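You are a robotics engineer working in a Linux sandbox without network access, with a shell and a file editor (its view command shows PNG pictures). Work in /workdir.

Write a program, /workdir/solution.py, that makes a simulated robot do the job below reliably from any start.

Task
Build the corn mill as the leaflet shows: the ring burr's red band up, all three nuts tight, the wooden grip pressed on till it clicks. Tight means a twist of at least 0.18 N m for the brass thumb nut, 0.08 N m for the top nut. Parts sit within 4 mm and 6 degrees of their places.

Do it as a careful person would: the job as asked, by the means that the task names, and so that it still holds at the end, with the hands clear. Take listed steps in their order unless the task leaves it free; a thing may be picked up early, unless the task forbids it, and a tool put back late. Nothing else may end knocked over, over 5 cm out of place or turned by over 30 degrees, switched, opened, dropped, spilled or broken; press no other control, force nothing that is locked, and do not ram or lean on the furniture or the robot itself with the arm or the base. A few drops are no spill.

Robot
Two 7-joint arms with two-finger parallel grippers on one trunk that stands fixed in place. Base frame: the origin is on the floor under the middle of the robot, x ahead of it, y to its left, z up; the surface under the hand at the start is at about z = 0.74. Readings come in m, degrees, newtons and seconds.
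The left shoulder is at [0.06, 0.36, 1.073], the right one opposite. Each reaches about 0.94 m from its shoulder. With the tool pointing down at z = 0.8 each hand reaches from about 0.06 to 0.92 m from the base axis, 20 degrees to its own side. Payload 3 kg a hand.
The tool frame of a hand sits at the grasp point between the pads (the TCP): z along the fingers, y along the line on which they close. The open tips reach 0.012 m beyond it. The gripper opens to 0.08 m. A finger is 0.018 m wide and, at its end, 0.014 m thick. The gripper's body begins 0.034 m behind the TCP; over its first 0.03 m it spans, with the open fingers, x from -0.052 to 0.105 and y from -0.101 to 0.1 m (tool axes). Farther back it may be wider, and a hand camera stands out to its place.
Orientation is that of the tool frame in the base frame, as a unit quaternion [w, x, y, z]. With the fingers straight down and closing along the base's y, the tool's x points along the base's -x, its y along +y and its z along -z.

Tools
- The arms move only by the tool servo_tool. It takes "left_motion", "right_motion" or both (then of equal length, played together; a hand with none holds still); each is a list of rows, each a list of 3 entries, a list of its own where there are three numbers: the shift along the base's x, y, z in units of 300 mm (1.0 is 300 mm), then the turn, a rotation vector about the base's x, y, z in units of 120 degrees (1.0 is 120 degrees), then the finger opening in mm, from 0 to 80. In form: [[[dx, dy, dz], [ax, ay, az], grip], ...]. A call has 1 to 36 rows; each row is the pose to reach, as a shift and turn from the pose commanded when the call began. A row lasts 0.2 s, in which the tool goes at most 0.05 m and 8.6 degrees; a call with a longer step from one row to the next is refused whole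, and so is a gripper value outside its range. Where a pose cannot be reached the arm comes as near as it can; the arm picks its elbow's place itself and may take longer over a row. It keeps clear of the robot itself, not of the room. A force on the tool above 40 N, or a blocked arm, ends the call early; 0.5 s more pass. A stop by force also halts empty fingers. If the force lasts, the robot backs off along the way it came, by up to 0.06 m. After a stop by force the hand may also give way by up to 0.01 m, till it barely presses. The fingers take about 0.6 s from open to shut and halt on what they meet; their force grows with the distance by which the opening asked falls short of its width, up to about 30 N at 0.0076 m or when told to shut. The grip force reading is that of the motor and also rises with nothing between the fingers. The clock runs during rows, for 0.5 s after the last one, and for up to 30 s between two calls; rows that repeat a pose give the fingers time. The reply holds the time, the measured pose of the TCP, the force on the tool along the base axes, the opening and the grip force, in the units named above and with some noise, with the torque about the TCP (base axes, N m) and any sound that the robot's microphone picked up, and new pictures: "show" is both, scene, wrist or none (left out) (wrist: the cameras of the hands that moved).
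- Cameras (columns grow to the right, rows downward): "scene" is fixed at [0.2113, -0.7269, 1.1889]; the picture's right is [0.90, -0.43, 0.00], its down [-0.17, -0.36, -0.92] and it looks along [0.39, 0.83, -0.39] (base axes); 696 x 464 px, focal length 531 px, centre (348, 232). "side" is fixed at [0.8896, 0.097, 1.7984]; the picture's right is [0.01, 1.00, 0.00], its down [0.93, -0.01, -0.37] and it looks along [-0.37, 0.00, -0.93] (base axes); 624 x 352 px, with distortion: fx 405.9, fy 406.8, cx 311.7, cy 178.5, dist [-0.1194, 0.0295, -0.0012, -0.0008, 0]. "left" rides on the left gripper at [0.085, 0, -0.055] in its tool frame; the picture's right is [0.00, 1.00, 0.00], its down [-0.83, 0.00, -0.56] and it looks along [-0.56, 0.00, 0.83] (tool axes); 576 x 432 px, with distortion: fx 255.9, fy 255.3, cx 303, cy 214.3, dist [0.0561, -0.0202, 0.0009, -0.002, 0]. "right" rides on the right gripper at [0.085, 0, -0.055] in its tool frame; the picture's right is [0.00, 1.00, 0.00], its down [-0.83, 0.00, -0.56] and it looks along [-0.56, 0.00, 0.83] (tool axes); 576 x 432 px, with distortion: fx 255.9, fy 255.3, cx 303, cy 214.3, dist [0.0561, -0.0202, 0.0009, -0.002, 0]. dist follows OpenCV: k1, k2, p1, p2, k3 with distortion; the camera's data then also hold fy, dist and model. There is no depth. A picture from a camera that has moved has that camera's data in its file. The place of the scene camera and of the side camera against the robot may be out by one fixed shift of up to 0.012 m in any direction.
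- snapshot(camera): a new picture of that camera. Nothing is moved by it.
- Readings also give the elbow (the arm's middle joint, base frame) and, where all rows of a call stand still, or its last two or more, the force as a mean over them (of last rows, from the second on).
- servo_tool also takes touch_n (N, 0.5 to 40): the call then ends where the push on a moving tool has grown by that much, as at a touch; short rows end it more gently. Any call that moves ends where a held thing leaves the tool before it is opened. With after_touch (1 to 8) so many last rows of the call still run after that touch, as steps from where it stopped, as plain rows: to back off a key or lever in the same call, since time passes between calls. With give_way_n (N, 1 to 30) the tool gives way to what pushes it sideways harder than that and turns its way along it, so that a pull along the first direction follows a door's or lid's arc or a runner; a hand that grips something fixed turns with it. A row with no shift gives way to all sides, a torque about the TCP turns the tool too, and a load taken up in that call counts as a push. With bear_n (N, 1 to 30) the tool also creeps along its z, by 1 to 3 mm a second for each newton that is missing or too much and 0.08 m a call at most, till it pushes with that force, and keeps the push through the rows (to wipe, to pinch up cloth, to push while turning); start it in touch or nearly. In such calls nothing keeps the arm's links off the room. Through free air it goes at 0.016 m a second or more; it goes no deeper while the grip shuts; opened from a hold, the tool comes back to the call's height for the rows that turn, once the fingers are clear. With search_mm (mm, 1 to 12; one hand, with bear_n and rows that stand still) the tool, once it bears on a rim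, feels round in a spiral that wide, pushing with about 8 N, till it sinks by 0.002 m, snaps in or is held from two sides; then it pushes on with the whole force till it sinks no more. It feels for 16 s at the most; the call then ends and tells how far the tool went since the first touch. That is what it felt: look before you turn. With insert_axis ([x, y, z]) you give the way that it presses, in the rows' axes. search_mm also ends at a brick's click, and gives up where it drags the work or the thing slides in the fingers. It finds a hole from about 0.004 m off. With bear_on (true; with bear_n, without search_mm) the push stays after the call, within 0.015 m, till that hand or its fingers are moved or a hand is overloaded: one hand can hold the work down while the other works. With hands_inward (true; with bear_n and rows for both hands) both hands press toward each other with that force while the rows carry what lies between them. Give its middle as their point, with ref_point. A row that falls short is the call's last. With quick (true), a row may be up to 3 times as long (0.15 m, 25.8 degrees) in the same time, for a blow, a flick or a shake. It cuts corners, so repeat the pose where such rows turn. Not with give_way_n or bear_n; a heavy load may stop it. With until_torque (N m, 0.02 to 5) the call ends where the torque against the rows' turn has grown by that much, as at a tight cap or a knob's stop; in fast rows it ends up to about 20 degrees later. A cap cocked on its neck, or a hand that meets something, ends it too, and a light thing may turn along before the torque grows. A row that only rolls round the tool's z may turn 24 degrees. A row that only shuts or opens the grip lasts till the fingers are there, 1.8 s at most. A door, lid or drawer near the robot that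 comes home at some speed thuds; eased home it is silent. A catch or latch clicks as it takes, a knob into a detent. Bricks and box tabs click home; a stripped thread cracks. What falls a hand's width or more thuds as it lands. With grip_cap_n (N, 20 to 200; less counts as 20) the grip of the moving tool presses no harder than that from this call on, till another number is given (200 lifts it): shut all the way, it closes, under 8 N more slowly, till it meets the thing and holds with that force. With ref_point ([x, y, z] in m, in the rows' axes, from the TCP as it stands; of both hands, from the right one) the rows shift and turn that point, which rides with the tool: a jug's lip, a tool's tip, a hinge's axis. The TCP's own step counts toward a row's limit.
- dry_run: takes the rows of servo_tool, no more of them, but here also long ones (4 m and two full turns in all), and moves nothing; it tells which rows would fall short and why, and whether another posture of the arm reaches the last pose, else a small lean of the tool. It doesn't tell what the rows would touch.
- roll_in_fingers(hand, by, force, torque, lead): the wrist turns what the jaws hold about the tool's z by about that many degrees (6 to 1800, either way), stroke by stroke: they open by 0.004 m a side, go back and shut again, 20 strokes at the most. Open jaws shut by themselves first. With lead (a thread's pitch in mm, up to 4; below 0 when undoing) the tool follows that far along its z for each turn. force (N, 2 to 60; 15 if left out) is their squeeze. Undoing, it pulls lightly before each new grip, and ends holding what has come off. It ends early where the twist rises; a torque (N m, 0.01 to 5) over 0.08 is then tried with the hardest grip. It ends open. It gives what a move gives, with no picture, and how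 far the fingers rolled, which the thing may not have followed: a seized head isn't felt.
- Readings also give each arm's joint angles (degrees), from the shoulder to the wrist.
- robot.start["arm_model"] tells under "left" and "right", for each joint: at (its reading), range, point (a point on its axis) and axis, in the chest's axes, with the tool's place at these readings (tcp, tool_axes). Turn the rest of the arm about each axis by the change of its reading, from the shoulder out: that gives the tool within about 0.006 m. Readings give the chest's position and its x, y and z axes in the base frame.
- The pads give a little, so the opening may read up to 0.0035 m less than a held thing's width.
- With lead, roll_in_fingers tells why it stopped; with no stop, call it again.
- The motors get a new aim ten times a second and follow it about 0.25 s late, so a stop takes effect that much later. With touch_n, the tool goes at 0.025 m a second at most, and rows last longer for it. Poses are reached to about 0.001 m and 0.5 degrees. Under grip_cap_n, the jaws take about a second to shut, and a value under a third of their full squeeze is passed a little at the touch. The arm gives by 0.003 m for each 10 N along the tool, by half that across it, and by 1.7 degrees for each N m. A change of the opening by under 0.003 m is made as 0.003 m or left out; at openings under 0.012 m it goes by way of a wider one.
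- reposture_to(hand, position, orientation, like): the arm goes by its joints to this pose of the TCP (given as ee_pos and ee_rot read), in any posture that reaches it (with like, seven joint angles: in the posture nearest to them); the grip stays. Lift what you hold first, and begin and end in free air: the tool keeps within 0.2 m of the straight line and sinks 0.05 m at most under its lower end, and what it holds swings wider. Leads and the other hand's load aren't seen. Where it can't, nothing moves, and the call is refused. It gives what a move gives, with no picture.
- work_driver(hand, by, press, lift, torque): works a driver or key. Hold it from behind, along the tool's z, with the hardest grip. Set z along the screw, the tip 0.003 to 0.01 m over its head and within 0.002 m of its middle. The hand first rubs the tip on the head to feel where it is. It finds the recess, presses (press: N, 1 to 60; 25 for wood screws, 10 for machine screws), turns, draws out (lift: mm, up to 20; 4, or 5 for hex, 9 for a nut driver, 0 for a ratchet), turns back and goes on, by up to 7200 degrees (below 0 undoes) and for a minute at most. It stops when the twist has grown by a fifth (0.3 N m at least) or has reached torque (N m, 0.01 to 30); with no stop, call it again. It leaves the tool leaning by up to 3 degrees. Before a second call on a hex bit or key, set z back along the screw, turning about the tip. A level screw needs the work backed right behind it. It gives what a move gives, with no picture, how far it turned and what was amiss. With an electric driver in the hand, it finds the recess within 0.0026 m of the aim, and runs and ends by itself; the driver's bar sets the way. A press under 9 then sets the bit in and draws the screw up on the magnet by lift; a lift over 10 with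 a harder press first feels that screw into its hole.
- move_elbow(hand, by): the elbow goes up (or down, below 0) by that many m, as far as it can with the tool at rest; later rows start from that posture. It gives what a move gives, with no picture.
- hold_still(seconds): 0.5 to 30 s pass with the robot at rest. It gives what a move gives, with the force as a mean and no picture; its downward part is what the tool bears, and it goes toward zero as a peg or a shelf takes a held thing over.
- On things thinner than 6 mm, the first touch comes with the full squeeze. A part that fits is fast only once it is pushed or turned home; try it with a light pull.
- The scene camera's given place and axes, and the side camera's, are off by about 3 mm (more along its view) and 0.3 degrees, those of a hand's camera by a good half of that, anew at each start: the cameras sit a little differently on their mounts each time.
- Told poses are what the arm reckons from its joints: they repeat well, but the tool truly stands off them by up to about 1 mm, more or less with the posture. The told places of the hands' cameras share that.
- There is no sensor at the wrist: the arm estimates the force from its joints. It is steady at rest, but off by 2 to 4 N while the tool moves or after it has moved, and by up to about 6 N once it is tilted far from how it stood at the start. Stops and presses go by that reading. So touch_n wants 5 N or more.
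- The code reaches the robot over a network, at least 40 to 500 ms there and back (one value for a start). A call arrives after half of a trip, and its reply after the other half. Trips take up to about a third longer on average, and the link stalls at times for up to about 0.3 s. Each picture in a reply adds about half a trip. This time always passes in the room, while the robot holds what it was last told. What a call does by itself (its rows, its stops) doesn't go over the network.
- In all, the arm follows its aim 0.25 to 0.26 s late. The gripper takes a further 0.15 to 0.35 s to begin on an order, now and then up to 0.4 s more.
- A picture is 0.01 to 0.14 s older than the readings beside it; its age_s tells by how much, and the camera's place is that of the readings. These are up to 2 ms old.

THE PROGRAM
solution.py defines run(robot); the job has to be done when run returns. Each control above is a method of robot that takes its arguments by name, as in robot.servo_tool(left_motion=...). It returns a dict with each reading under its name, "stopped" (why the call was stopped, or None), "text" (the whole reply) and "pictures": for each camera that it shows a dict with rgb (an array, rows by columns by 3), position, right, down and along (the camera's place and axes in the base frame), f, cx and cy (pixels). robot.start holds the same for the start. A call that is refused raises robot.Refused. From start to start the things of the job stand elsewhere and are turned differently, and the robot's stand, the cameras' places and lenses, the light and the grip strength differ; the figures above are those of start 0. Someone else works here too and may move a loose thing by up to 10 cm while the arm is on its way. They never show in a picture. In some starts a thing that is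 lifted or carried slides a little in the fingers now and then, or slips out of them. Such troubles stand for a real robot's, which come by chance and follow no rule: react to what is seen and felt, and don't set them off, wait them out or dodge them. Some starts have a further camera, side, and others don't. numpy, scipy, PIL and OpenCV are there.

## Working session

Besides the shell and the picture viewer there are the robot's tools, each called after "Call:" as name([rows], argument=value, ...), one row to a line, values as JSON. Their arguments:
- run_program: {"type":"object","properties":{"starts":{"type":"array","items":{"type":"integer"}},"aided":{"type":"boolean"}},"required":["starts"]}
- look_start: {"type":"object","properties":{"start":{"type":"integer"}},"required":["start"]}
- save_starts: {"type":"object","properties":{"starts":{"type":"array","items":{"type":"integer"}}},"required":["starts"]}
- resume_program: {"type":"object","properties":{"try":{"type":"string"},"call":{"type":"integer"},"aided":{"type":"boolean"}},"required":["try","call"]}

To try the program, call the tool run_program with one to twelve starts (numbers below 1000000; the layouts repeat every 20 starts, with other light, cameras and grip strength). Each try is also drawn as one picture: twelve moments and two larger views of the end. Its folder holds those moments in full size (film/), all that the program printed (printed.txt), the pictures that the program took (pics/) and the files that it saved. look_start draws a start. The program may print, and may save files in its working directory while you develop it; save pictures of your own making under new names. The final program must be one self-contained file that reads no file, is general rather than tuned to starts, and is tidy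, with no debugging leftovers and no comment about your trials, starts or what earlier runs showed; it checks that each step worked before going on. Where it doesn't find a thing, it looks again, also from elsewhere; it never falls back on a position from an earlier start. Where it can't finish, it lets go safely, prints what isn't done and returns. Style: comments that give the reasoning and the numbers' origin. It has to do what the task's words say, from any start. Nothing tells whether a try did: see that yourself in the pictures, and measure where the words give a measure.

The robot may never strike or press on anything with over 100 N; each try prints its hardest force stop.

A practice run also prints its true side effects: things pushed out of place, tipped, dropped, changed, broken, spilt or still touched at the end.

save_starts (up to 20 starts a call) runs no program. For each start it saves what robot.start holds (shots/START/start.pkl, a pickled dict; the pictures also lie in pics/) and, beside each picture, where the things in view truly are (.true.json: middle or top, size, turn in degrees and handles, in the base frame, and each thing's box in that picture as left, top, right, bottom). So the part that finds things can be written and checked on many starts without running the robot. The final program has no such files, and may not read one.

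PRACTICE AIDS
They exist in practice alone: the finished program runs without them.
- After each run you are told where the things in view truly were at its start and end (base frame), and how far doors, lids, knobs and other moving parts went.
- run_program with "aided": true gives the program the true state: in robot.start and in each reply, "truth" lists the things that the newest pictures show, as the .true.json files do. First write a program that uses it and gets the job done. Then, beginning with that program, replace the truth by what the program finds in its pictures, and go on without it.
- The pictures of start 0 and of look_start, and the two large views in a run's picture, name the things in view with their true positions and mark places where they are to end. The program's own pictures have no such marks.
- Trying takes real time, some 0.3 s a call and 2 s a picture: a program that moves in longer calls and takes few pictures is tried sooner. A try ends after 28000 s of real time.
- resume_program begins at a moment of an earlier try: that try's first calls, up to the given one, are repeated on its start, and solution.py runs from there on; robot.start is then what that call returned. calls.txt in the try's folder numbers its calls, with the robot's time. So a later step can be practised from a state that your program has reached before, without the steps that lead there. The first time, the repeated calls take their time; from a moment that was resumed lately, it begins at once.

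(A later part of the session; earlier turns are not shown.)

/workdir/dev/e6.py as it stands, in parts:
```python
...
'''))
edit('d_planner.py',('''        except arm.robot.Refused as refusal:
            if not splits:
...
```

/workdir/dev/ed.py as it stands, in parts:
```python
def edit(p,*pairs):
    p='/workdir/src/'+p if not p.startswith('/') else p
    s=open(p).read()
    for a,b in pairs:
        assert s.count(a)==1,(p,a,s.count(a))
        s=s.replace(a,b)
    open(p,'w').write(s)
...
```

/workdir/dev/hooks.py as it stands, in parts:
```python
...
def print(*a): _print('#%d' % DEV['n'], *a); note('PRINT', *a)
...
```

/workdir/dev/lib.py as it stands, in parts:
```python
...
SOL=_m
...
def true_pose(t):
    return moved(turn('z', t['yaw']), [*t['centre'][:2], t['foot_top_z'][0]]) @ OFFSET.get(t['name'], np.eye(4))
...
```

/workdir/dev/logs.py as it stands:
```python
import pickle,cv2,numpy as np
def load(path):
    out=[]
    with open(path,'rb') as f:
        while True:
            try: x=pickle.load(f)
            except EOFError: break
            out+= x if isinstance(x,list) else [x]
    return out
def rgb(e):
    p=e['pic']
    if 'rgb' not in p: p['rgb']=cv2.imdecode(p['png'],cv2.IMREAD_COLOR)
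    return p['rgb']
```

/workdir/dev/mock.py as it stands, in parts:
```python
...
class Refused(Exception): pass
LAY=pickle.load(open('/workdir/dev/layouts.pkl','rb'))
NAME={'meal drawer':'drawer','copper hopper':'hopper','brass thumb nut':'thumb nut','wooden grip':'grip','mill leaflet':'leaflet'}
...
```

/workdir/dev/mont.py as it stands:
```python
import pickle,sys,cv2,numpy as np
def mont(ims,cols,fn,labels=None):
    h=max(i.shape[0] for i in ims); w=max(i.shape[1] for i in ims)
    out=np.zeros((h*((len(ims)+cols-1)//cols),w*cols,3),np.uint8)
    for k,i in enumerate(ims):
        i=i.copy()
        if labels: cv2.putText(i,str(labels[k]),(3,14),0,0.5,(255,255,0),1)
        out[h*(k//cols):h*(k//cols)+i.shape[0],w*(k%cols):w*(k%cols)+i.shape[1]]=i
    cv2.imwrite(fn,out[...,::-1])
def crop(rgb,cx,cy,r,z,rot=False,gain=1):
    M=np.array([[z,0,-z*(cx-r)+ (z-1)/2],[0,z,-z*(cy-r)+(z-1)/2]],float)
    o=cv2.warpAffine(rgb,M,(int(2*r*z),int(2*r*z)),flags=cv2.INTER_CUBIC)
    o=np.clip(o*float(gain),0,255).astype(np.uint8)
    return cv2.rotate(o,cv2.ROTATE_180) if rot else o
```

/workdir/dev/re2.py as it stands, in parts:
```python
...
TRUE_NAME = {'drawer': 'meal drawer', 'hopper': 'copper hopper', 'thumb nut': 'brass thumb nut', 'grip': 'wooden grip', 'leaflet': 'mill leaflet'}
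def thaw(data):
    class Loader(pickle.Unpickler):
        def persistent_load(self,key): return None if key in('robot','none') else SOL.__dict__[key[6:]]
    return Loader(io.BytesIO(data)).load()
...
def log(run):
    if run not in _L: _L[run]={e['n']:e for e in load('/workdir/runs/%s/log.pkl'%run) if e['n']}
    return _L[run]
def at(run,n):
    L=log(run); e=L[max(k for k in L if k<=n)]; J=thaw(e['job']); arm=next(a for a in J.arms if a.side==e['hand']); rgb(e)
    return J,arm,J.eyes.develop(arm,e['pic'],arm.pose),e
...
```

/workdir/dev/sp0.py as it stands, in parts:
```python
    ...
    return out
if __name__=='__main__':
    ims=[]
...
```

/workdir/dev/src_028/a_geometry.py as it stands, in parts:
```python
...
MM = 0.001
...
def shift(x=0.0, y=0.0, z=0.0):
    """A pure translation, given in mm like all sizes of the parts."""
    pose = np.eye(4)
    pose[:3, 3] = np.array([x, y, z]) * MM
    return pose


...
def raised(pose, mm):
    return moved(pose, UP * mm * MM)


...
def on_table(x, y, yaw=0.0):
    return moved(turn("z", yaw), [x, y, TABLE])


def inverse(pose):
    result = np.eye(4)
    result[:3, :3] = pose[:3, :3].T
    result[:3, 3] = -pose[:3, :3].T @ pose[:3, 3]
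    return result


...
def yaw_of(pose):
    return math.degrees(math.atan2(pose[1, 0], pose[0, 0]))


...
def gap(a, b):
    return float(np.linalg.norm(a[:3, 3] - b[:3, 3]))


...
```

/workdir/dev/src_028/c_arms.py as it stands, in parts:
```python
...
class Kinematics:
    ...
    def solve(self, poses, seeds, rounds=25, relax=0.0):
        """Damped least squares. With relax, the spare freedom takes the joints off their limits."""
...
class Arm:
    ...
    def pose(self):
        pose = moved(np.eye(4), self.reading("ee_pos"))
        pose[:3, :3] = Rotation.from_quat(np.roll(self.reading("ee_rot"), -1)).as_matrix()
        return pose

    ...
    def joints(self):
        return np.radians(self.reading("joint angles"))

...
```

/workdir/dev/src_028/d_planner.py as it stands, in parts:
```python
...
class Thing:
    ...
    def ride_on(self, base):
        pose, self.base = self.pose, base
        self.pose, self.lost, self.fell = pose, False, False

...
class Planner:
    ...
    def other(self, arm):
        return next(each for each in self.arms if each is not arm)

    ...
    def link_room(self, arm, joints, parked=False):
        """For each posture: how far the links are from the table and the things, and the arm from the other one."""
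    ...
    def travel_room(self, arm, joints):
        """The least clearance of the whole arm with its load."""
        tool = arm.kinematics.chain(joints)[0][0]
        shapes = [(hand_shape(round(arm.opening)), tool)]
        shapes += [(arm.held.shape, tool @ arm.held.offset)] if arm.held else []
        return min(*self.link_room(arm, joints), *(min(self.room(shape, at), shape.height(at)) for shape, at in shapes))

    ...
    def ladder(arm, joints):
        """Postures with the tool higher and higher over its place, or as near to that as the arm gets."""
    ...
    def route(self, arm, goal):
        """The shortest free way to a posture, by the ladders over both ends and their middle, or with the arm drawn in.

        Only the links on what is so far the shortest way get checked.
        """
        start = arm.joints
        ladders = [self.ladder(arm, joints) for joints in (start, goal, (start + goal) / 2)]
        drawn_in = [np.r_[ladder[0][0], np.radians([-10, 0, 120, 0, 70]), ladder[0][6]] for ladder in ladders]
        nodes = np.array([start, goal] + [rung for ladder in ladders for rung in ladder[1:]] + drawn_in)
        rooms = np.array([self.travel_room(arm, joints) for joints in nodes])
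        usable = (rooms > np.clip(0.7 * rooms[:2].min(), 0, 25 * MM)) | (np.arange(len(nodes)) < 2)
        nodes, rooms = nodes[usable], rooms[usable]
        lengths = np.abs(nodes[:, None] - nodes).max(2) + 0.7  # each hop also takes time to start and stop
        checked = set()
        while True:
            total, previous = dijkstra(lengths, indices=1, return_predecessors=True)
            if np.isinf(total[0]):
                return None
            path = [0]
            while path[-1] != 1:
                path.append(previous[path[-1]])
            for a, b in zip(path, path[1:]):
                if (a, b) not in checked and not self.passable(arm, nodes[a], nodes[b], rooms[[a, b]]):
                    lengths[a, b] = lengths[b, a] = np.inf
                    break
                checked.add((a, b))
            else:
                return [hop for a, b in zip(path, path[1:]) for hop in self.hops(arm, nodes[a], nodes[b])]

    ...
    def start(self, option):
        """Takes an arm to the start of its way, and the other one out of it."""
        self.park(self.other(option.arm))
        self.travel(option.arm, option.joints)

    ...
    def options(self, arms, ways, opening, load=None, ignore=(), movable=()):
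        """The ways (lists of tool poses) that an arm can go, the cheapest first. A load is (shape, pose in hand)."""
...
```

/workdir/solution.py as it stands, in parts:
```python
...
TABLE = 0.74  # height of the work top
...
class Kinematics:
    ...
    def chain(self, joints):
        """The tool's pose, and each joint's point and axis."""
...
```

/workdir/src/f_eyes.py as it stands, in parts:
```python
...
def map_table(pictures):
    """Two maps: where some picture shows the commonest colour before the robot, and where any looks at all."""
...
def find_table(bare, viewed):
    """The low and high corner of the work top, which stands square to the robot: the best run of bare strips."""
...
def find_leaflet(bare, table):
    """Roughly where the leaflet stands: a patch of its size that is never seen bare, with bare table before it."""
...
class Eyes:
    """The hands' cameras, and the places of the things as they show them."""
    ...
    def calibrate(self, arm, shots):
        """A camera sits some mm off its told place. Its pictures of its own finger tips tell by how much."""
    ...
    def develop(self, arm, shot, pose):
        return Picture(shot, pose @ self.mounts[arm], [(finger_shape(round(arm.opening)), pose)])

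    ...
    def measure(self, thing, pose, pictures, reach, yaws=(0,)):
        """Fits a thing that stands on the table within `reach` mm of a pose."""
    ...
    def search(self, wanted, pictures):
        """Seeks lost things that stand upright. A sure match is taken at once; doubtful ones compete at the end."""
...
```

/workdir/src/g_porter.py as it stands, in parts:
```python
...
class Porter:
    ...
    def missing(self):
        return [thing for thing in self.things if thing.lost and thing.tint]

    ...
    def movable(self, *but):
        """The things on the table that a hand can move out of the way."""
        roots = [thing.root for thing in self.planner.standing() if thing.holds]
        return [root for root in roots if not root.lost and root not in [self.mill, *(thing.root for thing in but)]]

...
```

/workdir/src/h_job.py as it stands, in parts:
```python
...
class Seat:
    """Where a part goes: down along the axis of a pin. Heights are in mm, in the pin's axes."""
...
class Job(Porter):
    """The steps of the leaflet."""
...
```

```bash
cd /workdir; cat dev/lib.py; cat dev/refine.py | head -40; cat dev/hooks.py; ls runs | tail -40 | tr '\n' ' '
```

```text
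import sys,glob,types,pickle,os
sys.path.insert(0,'/workdir/dev')
_m=types.ModuleType('sol'); sys.modules['sol']=_m
for _f in sorted(glob.glob('/workdir/src/*.py')):
    exec(compile(open(_f).read(),_f,'exec'),_m.__dict__)
globals().update({k:v for k,v in _m.__dict__.items() if not k.startswith('__')})
SOL=_m
from logs import load,rgb
from mont import mont,crop
np.set_printoptions(suppress=True,precision=2,linewidth=200)
SHAPES = {'mill body': BODY, 'meal drawer': DRAWER, 'spindle': SPINDLE, 'cone burr': CONE, 'ring burr': RING, 'copper hopper': HOPPER, 'bridge': BRIDGE,
          'brass thumb nut': THUMB_NUT, 'spacer': SPACER, 'crank': CRANK, 'top nut': TOP_NUT, 'wooden grip': GRIP, 'peg block': PEG_BLOCK, 'mill leaflet': LEAFLET}
OFFSET = {'mill body': shift(0, 22.5), 'meal drawer': shift(0, -33), 'crank': shift(-38), 'mill leaflet': shift(0, -96.5)}
def true_pose(t):
    return moved(turn('z', t['yaw']), [*t['centre'][:2], t['foot_top_z'][0]]) @ OFFSET.get(t['name'], np.eye(4))
STARTS=[101,103,111,124,135,147,157,169,178,199]
NOMINAL=np.eye(4); NOMINAL[:3,:3]=np.array([[0,1,0],[-0.827,0,-0.5623],[-0.5623,0,0.827]]).T; NOMINAL[:3,:3]=Rotation.from_matrix(NOMINAL[:3,:3]).as_matrix(); NOMINAL[:3,3]=[0.085,0,-0.055]
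def told(p):
    T=np.eye(4); T[:3,:3]=Rotation.from_matrix(np.array([p['right'],p['down'],p['along']]).T).as_matrix(); T[:3,3]=p['position']; return T
def pic(e,mount=None,held=True):
    rgb(e); p=e['pic']
    if e['hand'] not in('left','right'): return Picture(p,told(p))
    cov=[(finger_shape(round(e['w'])),e['pose'])]
    if held and e['held']: cov.append((SHAPES[e['held']],e['pose']@e['in_hand']))
    return Picture(p,e['pose']@(NOMINAL if mount is None else mount),cov)
def overlay(P,items,z=3,box=None,gain=1.0):
    """items: (shape,pose,covers)"""
    os_=[(Outline(P,s,T,c,4),T) for s,T,c in items]
    if box is None:
        px=np.vstack([o.draw(T)[0] for o,T in os_ if len(o)]); c=(px.min(0)+px.max(0))/2; r=(px.max(0)-px.min(0)).max()/2+6
    else: c,r=np.array(box[:2]),box[2]
    if z>40: z=z/(2*r)
    im=crop(np.clip(P.rgb*gain,0,255).astype(np.uint8),c[0],c[1],r,z)
    for o,T in os_:
        if not len(o): continue
        px,n=o.draw(T); off,cl=o.find(T,2)
        for p,a,b in zip(px,off,cl):
            q=((p-(c-r))*z+(z-1)/2)
            cv2.circle(im,tuple(np.rint(q*16).astype(int)),18,(0,255,0) if b>0.4 and abs(a)<0.7 else (255,0,255),-1,cv2.LINE_AA,4)
    return im
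from lib import *
from scipy.spatial import cKDTree
_L={}
def logs(extra=()):
    for s in STARTS:
        if s not in _L: _L[s]=load('/workdir/runs/009_start%d/log.pkl'%s)
        for i,e in enumerate(_L[s]):
            if e['pic'] and e['hand'] in('left','right'): yield s,i,e
MOUNTS=pickle.load(open('/workdir/dev/mounts.pkl','rb')) if os.path.exists('/workdir/dev/mounts.pkl') else {}
def getpic(s,e,held=True):
    P=pic(e,MOUNTS.get((s,e['hand'])),held); del e['pic']['rgb']; return P
def others(e,t): return [(SHAPES[x['name']],true_pose(x)) for x in e['truth'] if x is not t and x['name'] in SHAPES and x['name']!=e['held'] and np.linalg.norm(np.array(x['centre'])-t['centre'])<0.2]
def samples(name,maxd=0.25,n=60,tags=None,fitted=False,seed=0):
    out=[]
    for s,i,e in logs():
        if tags and e['tag'] not in tags: continue
        for t in e['truth']:
            if t['name']!=name or t['tilt']>4: continue
            T=true_pose(t); held=e['held']==name and gap(T,e['pose']@e['in_hand'])<0.01
            if held and e['tag'] not in('lifted','over'): continue
            if not held and T[2,3]>0.75 and not fitted: continue
            if np.linalg.norm(np.array(t['centre'])-e['pic']['position'])>maxd: continue
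            c=(np.array(t['centre'])-e['pic']['position'])@told(e['pic'])[:3,:3]
            if abs(c[0])>0.9*c[2] or abs(c[1])>0.7*c[2]: continue
            out.append((s,i,e,t,held))
    np.random.default_rng(seed).shuffle(out); return out[:n]
def refine(make,par,data,rounds=3,fixed=(),sig=1.5,spread=(1.2,1.2,1.2,0.3,0.3,1)):
    par=dict(par); names=[k for k in par if k not in fixed]; p0=np.array([par[k] for k in names],float); poses={}
    for r in range(rounds):
        sh=make(**par); pert=[make(**{**par,k:par[k]+0.1}) for k in names]
        H=np.eye(len(names))/sig**2; g=(p0-[par[k] for k in names])/sig**2; sup=[]
        for s,i,e,t,held in data:
            P=getpic(s,e,not held); T0=true_pose(t); cov=others(e,t); sp=np.array(spread,float)
            if held: sp[3:5]=2
            if (s,i,id(t)) not in poses:
                view=unit(apply(T0,sh.middle)-P.eye); ax=np.array([P.pose[:3,0],np.cross(view,P.pose[:3,0])])
                poses[s,i,id(t)]=scan(sh,T0,[P],4,0.6,covers=cov,axes=ax)
            f=fit(sh,poses[s,i,id(t)],[P],sp,cov,prior=T0,reaches=(4,3,2,1.5) if r==0 else (2,1.5))
            if f.points<15 or f.support<0.25: continue
            T=poses[s,i,id(t)]=f.pose; sup.append(f.support)


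# ---------------------------------------------------------------- development hooks (not in the final program)
import io, os, pickle, sys, time, traceback
np.set_printoptions(suppress=True, precision=1, linewidth=220, floatmode='fixed')
NOTE = open('notes.txt', 'w')
_print = print
def note(*a): _print(*a, file=NOTE, flush=True)
def print(*a): _print('#%d' % DEV['n'], *a); note('PRINT', *a)
DEV = dict(n=0, job=None, truth=[], step=0, picture=None)
SHAPE_NAMES = {id(v): k for k, v in list(globals().items()) if isinstance(v, Shape)}
TRUE_NAME = {'drawer': 'meal drawer', 'hopper': 'copper hopper', 'thumb nut': 'brass thumb nut', 'grip': 'wooden grip', 'leaflet': 'mill leaflet'}
TRUE_OFFSET = {'mill body': shift(0, 22.5), 'meal drawer': shift(0, -33), 'crank': shift(-38), 'mill leaflet': shift(0, -96.5)}

class Saver(pickle.Pickler):
    def persistent_id(self, o):
        if isinstance(o, Shape): return 'shape:' + SHAPE_NAMES[id(o)]
        if isinstance(o, Spy): return 'robot'
        if isinstance(o, type) and o.__name__ in ('Job', 'Arm', 'Thing', 'Hold', 'Eyes', 'Planner', 'Kinematics', 'Seat'): return 'shape:' + o.__name__
        if isinstance(o, dict) and o is DEV['job'].arms[0].readings.get('pictures'): return 'none'
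def freeze(job):
    b = io.BytesIO(); Saver(b).dump(job); return b.getvalue()
def thaw(data, robot):
    class Loader(pickle.Unpickler):
        def persistent_load(self, key): return robot if key == 'robot' else None if key == 'none' else globals()[key[6:]]
    return Loader(io.BytesIO(data)).load()
def stack_names():
    return '>'.join(f.name for f in traceback.extract_stack() if f.filename == traceback.extract_stack()[-1].filename and f.name not in (
        'call', 'servo', 'attempt', 'move', 'put', 'run', 'spied', 'record', 'stack_names', 'wrapped', 'logged', 'stay', 'shoot', '<genexpr>', 'step_logged', 'hop'))
def body_frame():
    mill = DEV['job'].mill
    return np.eye(4) if mill.pose is None else inverse(mill.pose)

class Spy:
    def __init__(self, robot): self.robot, self.start, self.Refused = robot, robot.start, robot.Refused
    def __getattr__(self, control):
        def spied(**a):
            side = a.get('hand') or a.get('camera') or ('left' if 'left_motion' in a else 'right' if 'right_motion' in a else None)
            try: r = getattr(self.robot, control)(**a)
            except self.Refused as e:
                note('REFUSED', control, side, stack_names(), e); raise
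            DEV['n'] += 1
            try: record(side, a, {**DEV['job'].arms[0].readings, 'truth': None, 'pictures': None, **r})
            except Exception: note('HOOK', traceback.format_exc())
            return r
        def record(side, a, r):
            if r.get('truth') and r['pictures']: DEV['truth'] = r['truth']
            if control == 'hold_still' and a['seconds'] == 0.5: return r
            B = body_frame(); line = '#%d t%.0f %s %s' % (DEV['n'], r['t'], control[:4], stack_names())
            if side in ('left', 'right'):
                R = Rotation.from_quat(np.roll(r[side + '_ee_rot'], -1)).as_matrix(); Rb = B[:3, :3] @ R
                line += ' %s p%s yaw %.0f lean %.0f F%s w%.1f' % (side[0], apply(B, np.array(r[side + '_ee_pos'])) / MM, math.degrees(math.atan2(-Rb[0, 1], Rb[1, 1])), math.degrees(math.acos(min(1, -R[2, 2]))),
                        B[:3, :3] @ r[side + '_contact_force'], r[side + '_gripper_width'] / MM)
                if control[:4] in ('repo', 'roll'): line += ' q%s' % np.round(r[side + '_joint angles']).astype(int)
            opts = {k: v for k, v in a.items() if 'motion' not in k and k not in ('hand', 'position', 'orientation', 'like', 'camera', 'insert_axis')}
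            extra = [l.replace("the force on the tool changed by as much as was asked; the commanded pose now lies on the row's line, as far along as the tool got", 'TOUCH')
                     for l in r['text'].split('\n') if l and not l.startswith(('t:', 'chest', 'left_', 'right_', 'left joints', 'right joints', 'truth'))]
            note(line, opts or '', extra or '')
            if control == 'snapshot':
                pic = dict(r['pictures'][side]); pic['png'] = cv2.imencode('.png', pic.pop('rgb'))[1]
                with open('log.pkl', 'ab') as f:
                    pickle.dump(dict(n=DEV['n'], where=stack_names(), hand=side, pic=pic, truth=r.get('truth'), job=freeze(DEV['job'])), f)
            return r
        return spied

def versus(thing, pose=None):
    """belief in the body's frame, and its error against the truth"""
    pose = thing.pose if pose is None else pose
    if pose is None: return '%s ?' % thing.name
    P = body_frame() @ pose if thing is not DEV['job'].mill else pose
    text = '%s%s %s yaw %.1f lean %.1f' % (thing.name, ' LOST' if thing.lost else '', P[:3, 3] / MM, yaw_of(P), lean_of(P))
    ts = [t for t in DEV['truth'] if t['name'] == TRUE_NAME.get(thing.name, thing.name)]
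    if ts:
        t = min(ts, key=lambda t: np.linalg.norm(np.array(t['centre']) - pose[:3, 3]))
        T = moved(turn('z', t['yaw']), [*t['centre'][:2], t['foot_top_z'][0]]) @ TRUE_OFFSET.get(t['name'], np.eye(4))
        mid = np.array([0, 0, thing.shape.middle[2]])
        e = body_frame()[:3, :3] @ (apply(pose, mid) - apply(T, mid)) / MM
        text += ' ERR%s%s' % (e, '!!' if np.linalg.norm(e) > 3 else '')
        if thing.symmetry: text += ' dyaw %.1f' % wrap(yaw_of(pose) - t['yaw'], thing.symmetry)
        if t.get('tilt', 0) > 1.5: text += ' truetilt %.0f' % t['tilt']
        if 'nut' in thing.name or thing.name in ('spindle', 'crank'): text += ' trueyaw %.1f' % t['yaw']
    return text
def watch(name):
    inner = getattr(Eyes, name)
    def wrapped(self, thing, *a, **k):
        t0 = time.process_time(); DEV['supports'] = outer = DEV.get('supports', []); DEV['supports'] = mine = []
        try:
            r = inner(self, thing, *a, **k); return r
        finally:
            DEV['supports'] = outer + mine if len(traceback.extract_stack()) and stack_names().endswith(('measure_mill', 'review')) else []
            if not stack_names().endswith('measure_mill'):
                r = locals().get('r')
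                note('     ', name, versus(thing, r.pose if isinstance(r, Fit) else None), 'sup', ' '.join(mine[-4:]), '(%.1fs)' % (time.process_time() - t0))
    setattr(Eyes, name, wrapped)
for _n in ('confirm', 'measure_mill', 'measure_pin', 'measure_load', 'measure_rise', 'measure_crank'): watch(_n)
_fit = fit
def fit(*a, **k):
    r = _fit(*a, **k); DEV.setdefault('supports', []).append('%.2f/%d' % (r.support, r.points)); return r
_search = Eyes.search
def search(self, wanted, pictures):
    t0 = time.process_time(); _search(self, wanted, pictures)
    for t in wanted: note('      search', versus(t))
    note('      search took %.0fs' % (time.process_time() - t0))
Eyes.search = search
_surround = Porter.surround
def logged(self, part, plan):
    note('  PLAN', part.name, plan.pick.arm.side, 'hold', ([*part.holds, *part.slides, plan.hold]).index(plan.hold), 'cost %.1f' % plan.cost)
    _surround(self, part, plan)
Porter.surround = logged

_examine = Eyes.examine
def examine(self, thing, place, pictures):
    t0 = time.process_time(); DEV['supports'] = []; _examine(self, thing, place, pictures)
    note('      examine', place / MM, versus(thing), 'fell', thing.fell, DEV['supports'], '(%.0fs)' % (time.process_time() - t0))
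Eyes.examine = examine

def run(robot):
    robot = Spy(robot); first = 0
    if robot.start['t'] > 1:
        spec = open('/workdir/dev/resume.txt').read().split()
        state = pickle.load(open('/workdir/runs/%s/state_%s.pkl' % tuple(spec[:2]), 'rb'))
        job = thaw(state['job'], robot); first = state['step']; DEV['n'] = int(spec[1]); last = int(spec[2]) if len(spec) > 2 else 99
        job.arms[0].readings.update(robot.start)
    else:
        job = Job(robot); last = int(open('/workdir/dev/last.txt').read()) if os.path.exists('/workdir/dev/last.txt') else 99
        with open('log.pkl', 'ab') as f: pickle.dump(dict(n=0, where='start', start={k: v for k, v in robot.start.items()}), f)
    DEV['job'] = job; DEV['truth'] = robot.start.get('truth', [])
    steps = list(job.steps())
    for number, (name, step) in list(enumerate(steps))[first:last + 1]:
        note('==== STEP %d %s at call %d cpu %.0f' % (number, name, DEV['n'], time.process_time()))
        DEV['step'] = number
        pickle.dump(dict(job=freeze(job), step=number), open('state_%d.pkl' % DEV['n'], 'wb'))
        if trouble := job.attempt(step):
            print(f"Stopped, as {trouble}. Not done: {', '.join(name for name, _ in steps[number:])}.")
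            break
    else:
        print("The mill is built.")
    job.clear_hands()
    note('==== END cpu %.0f' % time.process_time())
023_start313 023_start314 023_start315 023_start316 023_start317 023_start318 023_start319 024_start307 025_start320 025_start321 025_start322 025_start324 025_start325 025_start326 026_start330 026_start331 027_start330 027_start331 027_start332 027_start333 028_start334 028_start335 028_start336 028_start337 028_start338 028_start339 028_start340 028_start341 028_start342 028_start343 028_start344 028_start345 029_start346 029_start347 030_start350 030_start351 030_start352 030_start353 030_start354 030_start355 
```

```bash
cd /workdir/dev; cat logs.py; cat > sv2.py <<'EOF'
"""Replays the survey of logged runs with the present Job; OLD=1 takes the spots of src_028."""
from re2 import *
LAY=pickle.load(open('/workdir/dev/layouts.pkl','rb'))
if os.environ.get('OLD'):
    ns=dict(SOL.__dict__); exec(open('/workdir/dev/src_028/f_eyes.py').read(),ns); SOL.Eyes.spots=ns['Eyes'].spots
class R: pass
def survey(run):
    L=load('/workdir/runs/%s/log.pkl'%run); r=R(); r.start=L[0]['start']; J=Job(r); s=int(run.split('start')[1])
    views={a:[] for a in J.arms}
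    for e in [e for e in L[1:] if 'survey' in e['where']][:4]:
        old=thaw(e['job']); k=[a.side for a in old.arms].index(e['hand']); rgb(e)
        views[J.arms[k]].append((e['pic'],old.arms[k].pose)); J.arms[0].readings.update(old.arms[k].readings)
    E=J.eyes
    for arm in J.arms: E.calibrate(arm,[r.start['pictures'][arm.side]]+[x for x,_ in views[arm]])
    P=[E.develop(arm,*v) for arm in J.arms for v in views[arm]]
    bare,viewed=map_table(P); E.table=find_table(bare,viewed); J.wall.pose=on_table(E.table[1,0],0)
    J.leaflet.pose=E.measure(J.leaflet,find_leaflet(bare,E.table),P,9,(-1.5,0,1.5)).pose; J.wall.lost=J.leaflet.lost=False
    wanted=J.missing(); E.search(wanted,P)
    truth=[(n,true_pose(dict(name=n,centre=c,yaw=y,foot_top_z=[.74]))) for n,c,z,y in LAY[s%20]]
    out=[]
    for t in wanted:
        if t.lost: out.append('LOST:'+t.name); continue
        d=min([gap(t.pose,x)/MM for n,x in truth if n==TRUE_NAME.get(t.name,t.name)] or [0])
        if d>8: out.append('WRONG:%s %.0f'%(t.name,d))
    return out
if __name__=='__main__':
    for run in sys.argv[1:]:
        t0=time.time(); print(run,survey(run),'%.0fs'%(time.time()-t0),flush=True)
EOF
R=$(cd ../runs; ls -d 028_* 030_* 027_*); (python sv2.py $R > /tmp/new.txt 2>&1 &) ; OLD=1 python sv2.py $R > /tmp/old.txt 2>&1; sleep 15; paste /tmp/old.txt /tmp/new.txt
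```

```text
import pickle,cv2,numpy as np
def load(path):
    out=[]
    with open(path,'rb') as f:
        while True:
            try: x=pickle.load(f)
            except EOFError: break
            out+= x if isinstance(x,list) else [x]
    return out
def rgb(e):
    p=e['pic']
    if 'rgb' not in p: p['rgb']=cv2.imdecode(p['png'],cv2.IMREAD_COLOR)
    return p['rgb']
027_start330 [] 12s	027_start330 [] 12s
027_start331 [] 11s	027_start331 [] 8s
027_start332 ['LOST:grip'] 16s	027_start332 ['LOST:grip'] 13s
027_start333 ['LOST:grip'] 22s	027_start333 ['LOST:grip'] 22s
028_start334 [] 20s	028_start334 [] 20s
028_start335 [] 10s	028_start335 [] 9s
028_start336 ['LOST:spacer'] 20s	028_start336 ['LOST:spacer'] 23s
028_start337 [] 10s	028_start337 [] 9s
028_start338 [] 11s	028_start338 [] 9s
028_start339 [] 9s	028_start339 [] 10s
028_start340 [] 9s	028_start340 [] 9s
028_start341 [] 11s	028_start341 [] 9s
028_start342 [] 8s	028_start342 [] 9s
028_start343 ['LOST:grip'] 14s	028_start343 ['LOST:grip'] 12s
028_start344 [] 8s	028_start344 [] 9s
028_start345 [] 8s	028_start345 [] 7s
030_start350 [] 14s	030_start350 [] 13s
030_start351 [] 11s	030_start351 [] 10s
030_start352 [] 8s	030_start352 [] 7s
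030_start353 [] 8s	030_start353 [] 7s
030_start354 [] 7s	030_start354 [] 7s
030_start355 [] 7s	030_start355 [] 7s
```

```bash
cd /workdir; cat dev/n.py; grep -n "REFUSED\|PRINT" runs/028_start337/notes.txt | cut -c1-420; python dev/n.py 028_start337 326 342 | cut -c1-260
```

```text
import sys,re
# usage: n.py run from to [-v]   (call numbers); hides travel and snapshots unless -v
a,b=int(sys.argv[2]),int(sys.argv[3]); n=0
for l in open('/workdir/runs/%s/notes.txt'%sys.argv[1]):
    m=re.match(r'#(\d+)',l)
    if m: n=int(m.group(1))
    if not a<=n<=b: continue
    if '-v' not in sys.argv and m and (' snap ' in l or (' repo ' in l and '[\'' not in l)): continue
    if '-e' in sys.argv and m and not re.search("stopped|heard|search_mm",l): continue
    l=re.sub(r'\[\s+','[',l.rstrip()); l=re.sub(r'  +',' ',l); l=re.sub(r'(serv|snap|repo|roll) (\S*>)?(\w+>\w+)',r'\3',l); l=l.replace('stopped: stopped in ','').replace(" lean 0.0","").replace("{'touch_n': 6}","T6")
    print(l[:260])
147:PRINT Trouble: the ring burr isn't where it was.
420:REFUSED reposture_to right stack>fetch>take>pinch>surround>start>travel>reposture it found no way there; nothing moved
422:REFUSED reposture_to right stack>fetch>take>pinch>surround>start>travel>reposture it found no way there; nothing moved
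424:REFUSED reposture_to right stack>fetch>take>pinch>surround>start>travel>reposture it found no way there; nothing moved
425:PRINT Trouble: the right arm can't move so.
429:REFUSED reposture_to right stack>fetch>take>pinch>surround>start>travel>reposture it found no way there; nothing moved
431:REFUSED reposture_to right stack>fetch>take>pinch>surround>start>travel>reposture it found no way there; nothing moved
432:REFUSED reposture_to right stack>fetch>take>pinch>surround>start>travel>reposture it found no way there; nothing moved
433:PRINT Trouble: the right arm can't move so.
783:PRINT The mill is built.
#326 t919 stack>thread l p[-1.3 0.8 214.0] yaw -0 lean 1 F[1.8 0.9 2.0] w18.2 {'touch_n': 8}
#327 t920 stack>thread l p[-1.1 0.9 213.9] yaw -0 lean 1 F[1.5 1.1 0.9] w18.2
#328 t924 sink>advance l p[-0.7 0.6 166.9] yaw -0 lean 1 F[2.3 0.7 3.2] w18.2 T6
#329 t926 stack>set_grip l p[-0.7 0.7 165.8] yaw -0 lean 1 F[0.7 0.8 3.5] w26.2
#330 t927 stack>retreat l p[-0.5 0.3 229.8] yaw -0 lean 1 F[0.9 -0.4 -0.3] w26.2
 measure_mill mill body [546.7 24.1 740.0] yaw -92.3 ERR[0.1 -0.8 0.0] dyaw -0.3 sup (0.8s)
 measure_pin spindle [0.0 0.0 50.0] yaw 0.0 lean 0.4 ERR[0.2 -1.0 0.0] dyaw -0.3 trueyaw -122.0 sup 0.43/47 (0.1s)
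 measure_rise spacer [0.3 0.5 149.0] yaw 0.0 lean 0.3 ERR[0.2 -0.8 -1.0] sup 0.85/52 (0.0s)
==== STEP 14 fit the crank at call 332 cpu 159
 PLAN crank right hold 1 cost 7.5
#333 t932 surround>set_grip r p[732.8 -218.4 410.0] yaw 47 lean 0 F[-0.8 0.2 1.5] w29.7
REFUSED reposture_to right stack>fetch>take>pinch>surround>start>travel>reposture it found no way there; nothing moved
REFUSED reposture_to right stack>fetch>take>pinch>surround>start>travel>reposture it found no way there; nothing moved
REFUSED reposture_to right stack>fetch>take>pinch>surround>start>travel>reposture it found no way there; nothing moved
PRINT Trouble: the right arm can't move so.
#338 t947 serv recover r p[579.0 -147.7 230.4] yaw -160 lean 6 F[-0.2 1.0 -0.8] w29.7 {'touch_n': 15}
 PLAN crank right hold 1 cost 9.2
#339 t949 surround>set_grip r p[578.8 -147.8 230.1] yaw -160 lean 6 F[-0.4 1.1 -0.8] w29.7
REFUSED reposture_to right stack>fetch>take>pinch>surround>start>travel>reposture it found no way there; nothing moved
REFUSED reposture_to right stack>fetch>take>pinch>surround>start>travel>reposture it found no way there; nothing moved
REFUSED reposture_to right stack>fetch>take>pinch>surround>start>travel>reposture it found no way there; nothing moved
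PRINT Trouble: the right arm can't move so.
#341 t956 serv recover r p[512.4 -149.5 230.4] yaw -132 lean 3 F[-1.4 -0.9 -0.7] w29.7 {'touch_n': 15}
 PLAN crank right hold 0 cost 12.4
#342 t958 surround>set_grip r p[512.3 -149.4 230.2] yaw -132 lean 3 F[-1.6 -1.0 -0.7] w29.7
```

```bash
cd /workdir; grep -c REFUSED runs/02[6-9]*/notes.txt runs/030*/notes.txt | grep -v ":0"; grep -h REFUSED runs/02[6-9]*/notes.txt runs/030*/notes.txt | cut -c1-330 | sort | uniq -c; python dev/n.py 028_start336 230 246 | cut -c1-260
```

```text
runs/026_start330/notes.txt:1
runs/027_start330/notes.txt:1
runs/027_start331/notes.txt:1
runs/027_start333/notes.txt:1
runs/028_start337/notes.txt:6
runs/028_start345/notes.txt:2
runs/030_start353/notes.txt:1
      2 REFUSED reposture_to left insert_drawer>fetch>travel>reposture it found no way there; nothing moved
      2 REFUSED reposture_to left start>travel>reposture it found no way there; nothing moved
      1 REFUSED reposture_to right stack>fetch>set_aside>put_down>start>travel>travel>reposture it found no way there; nothing moved
      6 REFUSED reposture_to right stack>fetch>take>pinch>surround>start>travel>reposture it found no way there; nothing moved
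      1 REFUSED reposture_to right stand>set_aside>put_down>start>travel>reposture it found no way there; nothing moved
      1 REFUSED reposture_to right start>travel>reposture it found no way there; nothing moved
 confirm thumb nut [138.9 5.4 -0.2] yaw 179.7 ERR[-0.5 -0.6 -0.0] trueyaw 178.0 sup 0.79/78 (0.2s)
 confirm grip [78.5 121.0 -0.2] yaw 89.7 ERR[-0.5 -0.3 0.0] sup 0.74/100 (0.0s)
 confirm top nut [184.3 120.3 -0.2] yaw 89.7 ERR[-0.7 0.5 0.0] trueyaw 104.0 sup 0.77/127 (0.0s)
#231 t414 surround>advance r p[138.4 5.3 44.5] yaw 179 lean 0 F[-0.6 -0.1 0.7] w38.8 T6
 confirm thumb nut [139.1 5.4 -0.2] yaw 179.7 ERR[-0.3 -0.6 -0.0] trueyaw 178.0 sup 0.73/97 (0.3s)
 confirm grip [78.8 121.0 -0.2] yaw 89.7 ERR[-0.2 -0.3 0.0] sup 0.74/112 (0.1s)
#234 t418 surround>advance r p[139.5 5.3 20.3] yaw 180 lean 0 F[-0.9 1.1 1.2] w38.8 T6
#235 t418 pinch>surround r p[139.1 5.7 16.9] yaw 180 lean 0 F[-0.1 1.2 1.3] w38.8
#236 t420 pinch>set_grip r p[138.7 5.1 17.0] yaw 180 lean 0 F[0.2 1.8 1.2] w25.2
#239 t423 fetch>take r p[139.0 5.3 77.0] yaw 180 lean 0 F[-0.5 2.6 -2.4] w25.2
PRINT Trouble: no free way for the right arm.
#240 t431 serv recover r p[138.9 5.1 232.3] yaw 180 lean 0 F[0.2 1.8 -1.7] w25.2 {'touch_n': 15}
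 measure_load thumb nut [259.5 16.8 59.7] yaw 179.7 lean 0.2 ERR[-0.9 0.4 -0.2] trueyaw 178.0 sup 0.28/103 0.27/107 0.11/101 0.87/96 (0.6s)
 confirm crank [167.0 -84.3 -0.2] yaw -30.0 ERR[-0.1 -0.1 0.0] dyaw 0.3 trueyaw -120.0 sup 0.75/203 (0.2s)
 confirm top nut [183.9 119.7 -0.2] yaw 89.7 ERR[-1.1 -0.1 0.0] trueyaw 104.0 sup 0.78/77 (0.1s)
#244 t442 sink>advance r p[259.5 16.4 16.7] yaw 180 lean 0 F[-0.1 -0.2 1.3] w25.2 T6 ['stopped in row 21 (right hand): TOUCH']
#245 t443 let_go>set_grip r p[259.5 16.4 16.7] yaw 180 lean 0 F[-0.2 -0.2 1.3] w33.2
#246 t444 recover>put_down r p[259.8 15.8 76.9] yaw 180 lean 0 F[0.9 0.4 -0.8] w33.2
```

```bash
cd /workdir; python dev/n.py 028_start337 332 348 -v | cut -c1-230; python dev/n.py 028_start336 236 262 -v | cut -c1-230 | grep -v confirm
```

```text
#332 t928 check_seat>look l p[-0.6 0.4 229.8] yaw -0 lean 1 F[0.9 -0.5 -0.2] w26.2 ['taken']
 measure_mill mill body [546.7 24.1 740.0] yaw -92.3 ERR[0.1 -0.8 0.0] dyaw -0.3 sup (0.8s)
 measure_pin spindle [0.0 0.0 50.0] yaw 0.0 lean 0.4 ERR[0.2 -1.0 0.0] dyaw -0.3 trueyaw -122.0 sup 0.43/47 (0.1s)
 measure_rise spacer [0.3 0.5 149.0] yaw 0.0 lean 0.3 ERR[0.2 -0.8 -1.0] sup 0.85/52 (0.0s)
==== STEP 14 fit the crank at call 332 cpu 159
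 PLAN crank right hold 1 cost 7.5
#333 t932 surround>set_grip r p[732.8 -218.4 410.0] yaw 47 lean 0 F[-0.8 0.2 1.5] w29.7
#334 t935 travel>reposture l p[-423.2 3.4 336.3] yaw 68 lean 2 F[2.6 -1.2 -0.1] w26.2 q[-6 -6 -4 124 1 62 -35]
#335 t937 travel>reposture l p[-664.6 -273.0 410.6] yaw 137 lean 0 F[2.9 0.9 -2.2] w26.2 q[-52 -26 -2 133 -1 73 -9]
REFUSED reposture_to right stack>fetch>take>pinch>surround>start>travel>reposture it found no way there; nothing moved
#336 t940 travel>reposture r p[677.3 -161.3 230.5] yaw 145 lean 7 F[-0.3 1.0 0.2] w29.7 q[6 -22 -49 151 -33 46 -70]
REFUSED reposture_to right stack>fetch>take>pinch>surround>start>travel>reposture it found no way there; nothing moved
#337 t942 travel>reposture r p[578.1 -147.6 139.8] yaw -160 lean 6 F[-0.2 0.5 1.3] w29.7 q[35 -20 -72 160 -49 33 -101]
REFUSED reposture_to right stack>fetch>take>pinch>surround>start>travel>reposture it found no way there; nothing moved
PRINT Trouble: the right arm can't move so.
#338 t947 serv recover r p[579.0 -147.7 230.4] yaw -160 lean 6 F[-0.2 1.0 -0.8] w29.7 {'touch_n': 15}
 PLAN crank right hold 1 cost 9.2
#339 t949 surround>set_grip r p[578.8 -147.8 230.1] yaw -160 lean 6 F[-0.4 1.1 -0.8] w29.7
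REFUSED reposture_to right stack>fetch>take>pinch>surround>start>travel>reposture it found no way there; nothing moved
#340 t951 travel>reposture r p[512.4 -149.0 132.2] yaw -131 lean 3 F[-0.3 0.5 2.0] w29.7 q[44 -28 -75 163 -56 37 -117]
REFUSED reposture_to right stack>fetch>take>pinch>surround>start>travel>reposture it found no way there; nothing moved
REFUSED reposture_to right stack>fetch>take>pinch>surround>start>travel>reposture it found no way there; nothing moved
PRINT Trouble: the right arm can't move so.
#341 t956 serv recover r p[512.4 -149.5 230.4] yaw -132 lean 3 F[-1.4 -0.9 -0.7] w29.7 {'touch_n': 15}
 PLAN crank right hold 0 cost 12.4
#342 t958 surround>set_grip r p[512.3 -149.4 230.2] yaw -132 lean 3 F[-1.6 -1.0 -0.7] w29.7
#343 t963 travel>reposture r p[453.4 -186.0 73.1] yaw 76 lean 0 F[-0.6 2.4 1.8] w29.7 q[-92 -12 96 170 55 14 -34]
#345 t964 surround>look r p[453.4 -185.9 73.2] yaw 76 lean 0 F[-0.4 2.3 2.0] w29.7 ['taken']
 confirm crank [445.9 -216.3 -0.0] yaw 76.0 ERR[-0.6 -1.5 0.0] dyaw -0.3 trueyaw -16.0 sup 0.75/210 (0.5s)
#346 t968 surround>advance r p[453.5 -185.1 41.2] yaw 76 lean 0 F[-0.6 -0.0 1.8] w29.7 T6
#348 t969 surround>look r p[453.4 -185.3 41.3] yaw 76 lean 0 F[-0.4 -0.0 1.9] w29.7 ['taken']
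 confirm crank [446.0 -216.5 -0.0] yaw 76.1 ERR[-0.5 -1.7 0.0] dyaw -0.2 trueyaw -16.0 sup 0.70/250 (0.6s)
#236 t420 pinch>set_grip r p[138.7 5.1 17.0] yaw 180 lean 0 F[0.2 1.8 1.2] w25.2
#238 t421 take>look r p[138.7 5.1 17.0] yaw 180 lean 0 F[0.2 1.8 1.2] w25.2 ['taken']
#239 t423 fetch>take r p[139.0 5.3 77.0] yaw 180 lean 0 F[-0.5 2.6 -2.4] w25.2
PRINT Trouble: no free way for the right arm.
#240 t431 serv recover r p[138.9 5.1 232.3] yaw 180 lean 0 F[0.2 1.8 -1.7] w25.2 {'touch_n': 15}
#241 t434 travel>reposture r p[260.3 16.7 76.3] yaw 180 lean 0 F[-1.1 0.8 1.1] w25.2 q[30 11 -12 152 7 17 -78]
#243 t436 put_down>look r p[259.8 16.7 76.8] yaw 180 lean 0 F[-1.4 0.7 1.3] w25.2 ['taken']
 measure_load thumb nut [259.5 16.8 59.7] yaw 179.7 lean 0.2 ERR[-0.9 0.4 -0.2] trueyaw 178.0 sup 0.28/103 0.27/107 0.11/101 0.87/96 (0.6s)
#244 t442 sink>advance r p[259.5 16.4 16.7] yaw 180 lean 0 F[-0.1 -0.2 1.3] w25.2 T6 ['stopped in row 21 (right hand): TOUCH']
#245 t443 let_go>set_grip r p[259.5 16.4 16.7] yaw 180 lean 0 F[-0.2 -0.2 1.3] w33.2
#246 t444 recover>put_down r p[259.8 15.8 76.9] yaw 180 lean 0 F[0.9 0.4 -0.8] w33.2
#248 t445 put_down>look r p[259.8 15.9 76.7] yaw 180 lean 0 F[0.7 -0.1 -0.8] w33.2 ['taken']
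 PLAN thumb nut left hold 0 cost 0.4
#249 t453 surround>set_grip l p[-681.5 -138.9 409.5] yaw 135 lean 0 F[0.5 0.7 0.1] w38.9
#250 t456 travel>reposture r p[718.4 -146.0 410.3] yaw 45 lean 0 F[2.2 1.6 0.4] w33.2 q[-52 -26 -2 133 -1 72 -9]
#251 t459 travel>reposture l p[-334.6 123.0 398.0] yaw 84 lean 0 F[-0.3 0.0 -0.8] w38.9 q[0 -10 1 120 0 70 -6]
#252 t462 travel>reposture l p[260.1 15.9 76.2] yaw 30 lean 0 F[-0.1 0.3 0.8] w38.9 q[52 49 5 83 -5 48 -1]
#254 t463 surround>look l p[260.0 16.2 76.7] yaw 30 lean 0 F[0.0 0.4 0.9] w38.9 ['taken']
#255 t466 surround>advance l p[260.5 17.3 45.0] yaw 30 lean 0 F[-0.4 0.0 1.1] w38.9 T6
#257 t467 surround>look l p[260.5 17.3 45.0] yaw 30 lean 0 F[-0.4 0.0 1.1] w38.9 ['taken']
#258 t469 surround>advance l p[261.1 17.7 20.3] yaw 29 lean 0 F[-0.5 0.7 1.1] w38.9 T6
#259 t470 pinch>surround l p[260.5 16.7 17.2] yaw 30 lean 0 F[0.0 0.7 1.2] w38.9
#260 t471 pinch>set_grip l p[260.5 16.6 17.3] yaw 30 lean 0 F[-0.2 0.5 1.2] w25.2
#262 t472 take>look l p[260.6 16.6 17.4] yaw 30 lean 0 F[-0.2 0.5 1.2] w25.2 ['taken']
```

```bash
cd /workdir/dev; cat > t21.py <<'EOF'
from re2 import *
J,arm,P,e=at('028_start336',238)
nut=min(J.thumb_nuts,key=lambda t:gap(t.pose,arm.pose)); print(J.mill.pose[:3,3],yaw_of(J.mill.pose),[t.base for t in J.thumb_nuts].count(None))
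post=J.posts[J.thumb_nuts.index(nut)]
seat=Seat(post,76,71,slack=4); way=[post.pose@shift(z=z) for z in (80,71)]; way=[raised(way[0],21),*way]
hold=nut.holds[0]
ways=[[pose@tw@hold.tool for pose in way] for tw in nut.turns]
pl=J.planner.options([arm],ways,hold.release,(nut.shape,inverse(hold.tool)),[nut],J.movable(nut))
print([(o.number,round(o.cost,1),np.degrees(o.joints).round()) for o in pl[:4]])
nut.ride_on(arm); arm.held=nut
q=arm.kinematics.solve(raised(arm.pose,60)[None],arm.joints[None])[0][0]; arm.readings[arm.side+'_joint angles']=np.degrees(q)
print(np.degrees(q).round(), J.planner.travel_room(arm,q), J.planner.travel_room(arm,pl[0].joints), np.degrees(J.planner.other(arm).joints))
for l in (q,pl[0].joints,(q+pl[0].joints)/2): print([round(J.planner.travel_room(arm,x)/MM) for x in J.planner.ladder(arm,l)])
print(J.planner.route(arm,pl[0].joints))
EOF
python t21.py
```

```text
[0.44 0.02 0.74] -89.7137984847568 2
[(12, np.float64(0.1), array([ 40.,  15.,   9., 118.,  -3.,  46., -39.])), (13, np.float64(0.1), array([ 58.,  15.,  -9., 118.,   3.,  46., -58.])), (11, np.float64(0.1), array([ 42.,  15.,   8., 118.,  -3.,  46., -24.])), (15, np.float64(0.1), array([ 55.,  15.,  -6., 118.,   2.,  46., -88.]))]
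[ 41.  15.  -8. 145.   6.  21. -63.] 0.008474307954044526 0.024782205981427954 [-51.9 -25.8  -2.4 133.2  -1.   72.4  -8.9]
[8, 22, 40, 40, 40, 40, 40]
[25, 40, 40, 40, 40]
[-5, 14, 39, 40, 40, 40]
None
```

```bash
cd /workdir/dev; cat >> t21.py <<'EOF'
L=J.planner.ladder(arm,q)
for a,b in zip(L,L[1:]):
    print([round(J.planner.travel_room(arm,x)/MM,1) for x in np.linspace(a,b,11)], [round(J.planner.link_room(arm,x)[0]/MM) for x in np.linspace(a,b,3)])
EOF
python t21.py | tail -6
```

```text
[np.float64(8.5), np.float64(8.3), np.float64(8.1), np.float64(8.0), np.float64(7.9), np.float64(7.9), np.float64(8.0), np.float64(10.1), np.float64(13.7), np.float64(18.0), np.float64(22.1)] [80, 80, 80]
[np.float64(22.1), np.float64(25.1), np.float64(29.1), np.float64(33.7), np.float64(38.8), 40.0, 40.0, 40.0, 40.0, 40.0, 40.0] [80, 80, 80]
[40.0, 40.0, 40.0, 40.0, 40.0, 40.0, 40.0, 40.0, 40.0, 40.0, 40.0] [80, 80, 80]
[40.0, 40.0, 40.0, 40.0, 40.0, 40.0, 40.0, 40.0, 40.0, 40.0, 40.0] [80, 80, 80]
[40.0, 40.0, 40.0, 40.0, 40.0, 40.0, 40.0, 40.0, 40.0, 40.0, 40.0] [80, 80, 80]
[40.0, 40.0, 40.0, 40.0, 40.0, 40.0, 40.0, 40.0, 40.0, 40.0, 40.0] [80, 80, 80]
```

```bash
cd /workdir; cat dev/exp_slip.py; ls runs/030_start351 runs/030_start352; cat dev/resume.txt; cat dev/ed.py; cat runs/030_start351/printed.txt | head
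```

```text
# forced slips, to practise the recovery
_spec = open('/workdir/dev/slips.txt').read().strip().split(';')
_travel = Planner.travel
def travel(self, arm, goal):
    job = DEV['job']
    if 'slips' not in DEV:
        DEV['rng'] = rng = np.random.default_rng(int(arm.robot.start['left_ee_pos'][0] * 1e4))
        names = _spec[0].split(','); DEV['slips'] = list(rng.choice(names, int(_spec[1]), replace=False)) if arm.robot.start['t'] < 1 else []
    if arm.held and stack_names().endswith('fetch>travel') and arm.held.name in DEV['slips']:
        part, rng = arm.held, DEV['rng']; DEV['slips'].remove(part.name)
        route = self.route(arm, goal)
        if route:
            path = np.vstack([np.linspace(a, b, 40) for a, b in pairwise([arm.joints, *route])])
            places = arm.kinematics.chain(path)[0][:, :3, 3]
            way = np.r_[0, np.cumsum(np.linalg.norm(np.diff(places, axis=0), axis=1))]
            off = np.linalg.norm((places - job.mill.pose[:3, 3])[:, :2], axis=1) > 0.16
            limit = min(0.35, way[off].max() if off.any() else 0)
            k = int(np.searchsorted(way, max(0, rng.uniform(-0.3, 1) * limit)))
            for hop in route[:k // 40]: self.hop(arm, hop)
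            if k > 1: self.hop(arm, path[k])
            ahead = unit(places[min(k + 4, len(path) - 1)] - places[k]) if k > 1 else UP
            speed = rng.uniform(0.015, 0.03); wide = arm.opening + (6 if part is not job.spindle else 12)
            arm.held = None
            arm.call('servo_tool', **{arm.side + '_motion': [[list(ahead * speed * (i + 1) / 0.3), [0, 0, 0], wide] for i in range(3)]})
            arm.held = part
            arm.robot.robot.hold_still(seconds=2); DEV['n'] += 1
            ts = []
            for cam in ('scene', arm.side):
                ts += [t for t in arm.robot.robot.snapshot(camera=cam).get('truth', []) if t['name'] == TRUE_NAME.get(part.name, part.name)]; DEV['n'] += 1
            print('FORCED %s from %.0f mm, now %s' % (part.name, part.shape.height(part.pose) / MM, sorted({(t['tilt'], round(t['centre'][2] * 1000 - 740)) for t in ts})))
            arm.set_grip(0)
    _travel(self, arm, goal)
Planner.travel = travel

_recover = Porter.recover
def recover(self):
    # a state to resume from
    if any(t.lost for t in self.things): pickle.dump(dict(job=freeze(self), step=DEV['step']), open('state_%d.pkl' % DEV['n'], 'wb')); note('STATE', DEV['n'])
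    _recover(self)
Porter.recover = recover
runs/030_start351:
calls.txt
film
film.png
log.pkl
notes.txt
pics
printed.txt
solution.py
state_0.pkl
state_16.pkl
state_40.pkl
state_51.pkl
state_69.pkl

runs/030_start352:
calls.txt
film
film.png
log.pkl
notes.txt
pics
printed.txt
solution.py
state_0.pkl
state_16.pkl
state_237.pkl
state_43.pkl
state_59.pkl
state_77.pkl
019_start229 417 16
def edit(p,*pairs):
    p='/workdir/src/'+p if not p.startswith('/') else p
    s=open(p).read()
    for a,b in pairs:
        assert s.count(a)==1,(p,a,s.count(a))
        s=s.replace(a,b)
    open(p,'w').write(s)
def span(p,a,b):
    s=open('/workdir/src/'+p).read(); i=s.index(a); return s[i:s.index(b,i)]
#68 FORCED spindle from 173 mm, now [(92, 6)]
#69 Trouble: the spindle slipped out of the fingers.
#100 Trouble: no hand gets at the spindle.
#101 Trouble: no hand gets at the spindle.
#102 Trouble: no hand gets at the spindle.
#102 Trouble: no hand gets at the spindle.
#102 Trouble: no hand gets at the spindle.
#102 Trouble: no hand gets at the spindle.
#102 Trouble: no hand gets at the spindle.
#102 Stopped, as no hand gets at the spindle. Not done: fit the spindle, fit the cone burr, fit the ring burr, fit the hopper, fit the bridge, put a thumb nut on, tighten that thumb nut, put a thumb nut on, tighten that thumb nut, fit the spacer, fit the crank, put the top nut on, tighten the top nut, point the crank along the bridge, put the grip on, press the grip home.
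```

```bash
cd /workdir/dev; python - <<'EOF'
from ed import *
edit('d_planner.py',("""        lengths = np.abs(nodes[:, None] - nodes).max(2) + 0.7  # each hop also takes time to start and stop
""","""        lengths = np.abs(nodes[:, None] - nodes).max(2) + 0.7  # each hop also takes time to start and stop
        if arm.held:  # a load is carried no higher than it has to be
            heights = arm.kinematics.chain(nodes)[0][:, 2, 3] - TABLE
            lengths += 1.5 * (heights[:, None] + heights)
"""))
EOF
cd ..; dev/build.sh dev; cat dev/exp_slip.py >> solution.py; echo "030_start351 69 4" > dev/resume.txt
```

```text
2477 solution.py
```

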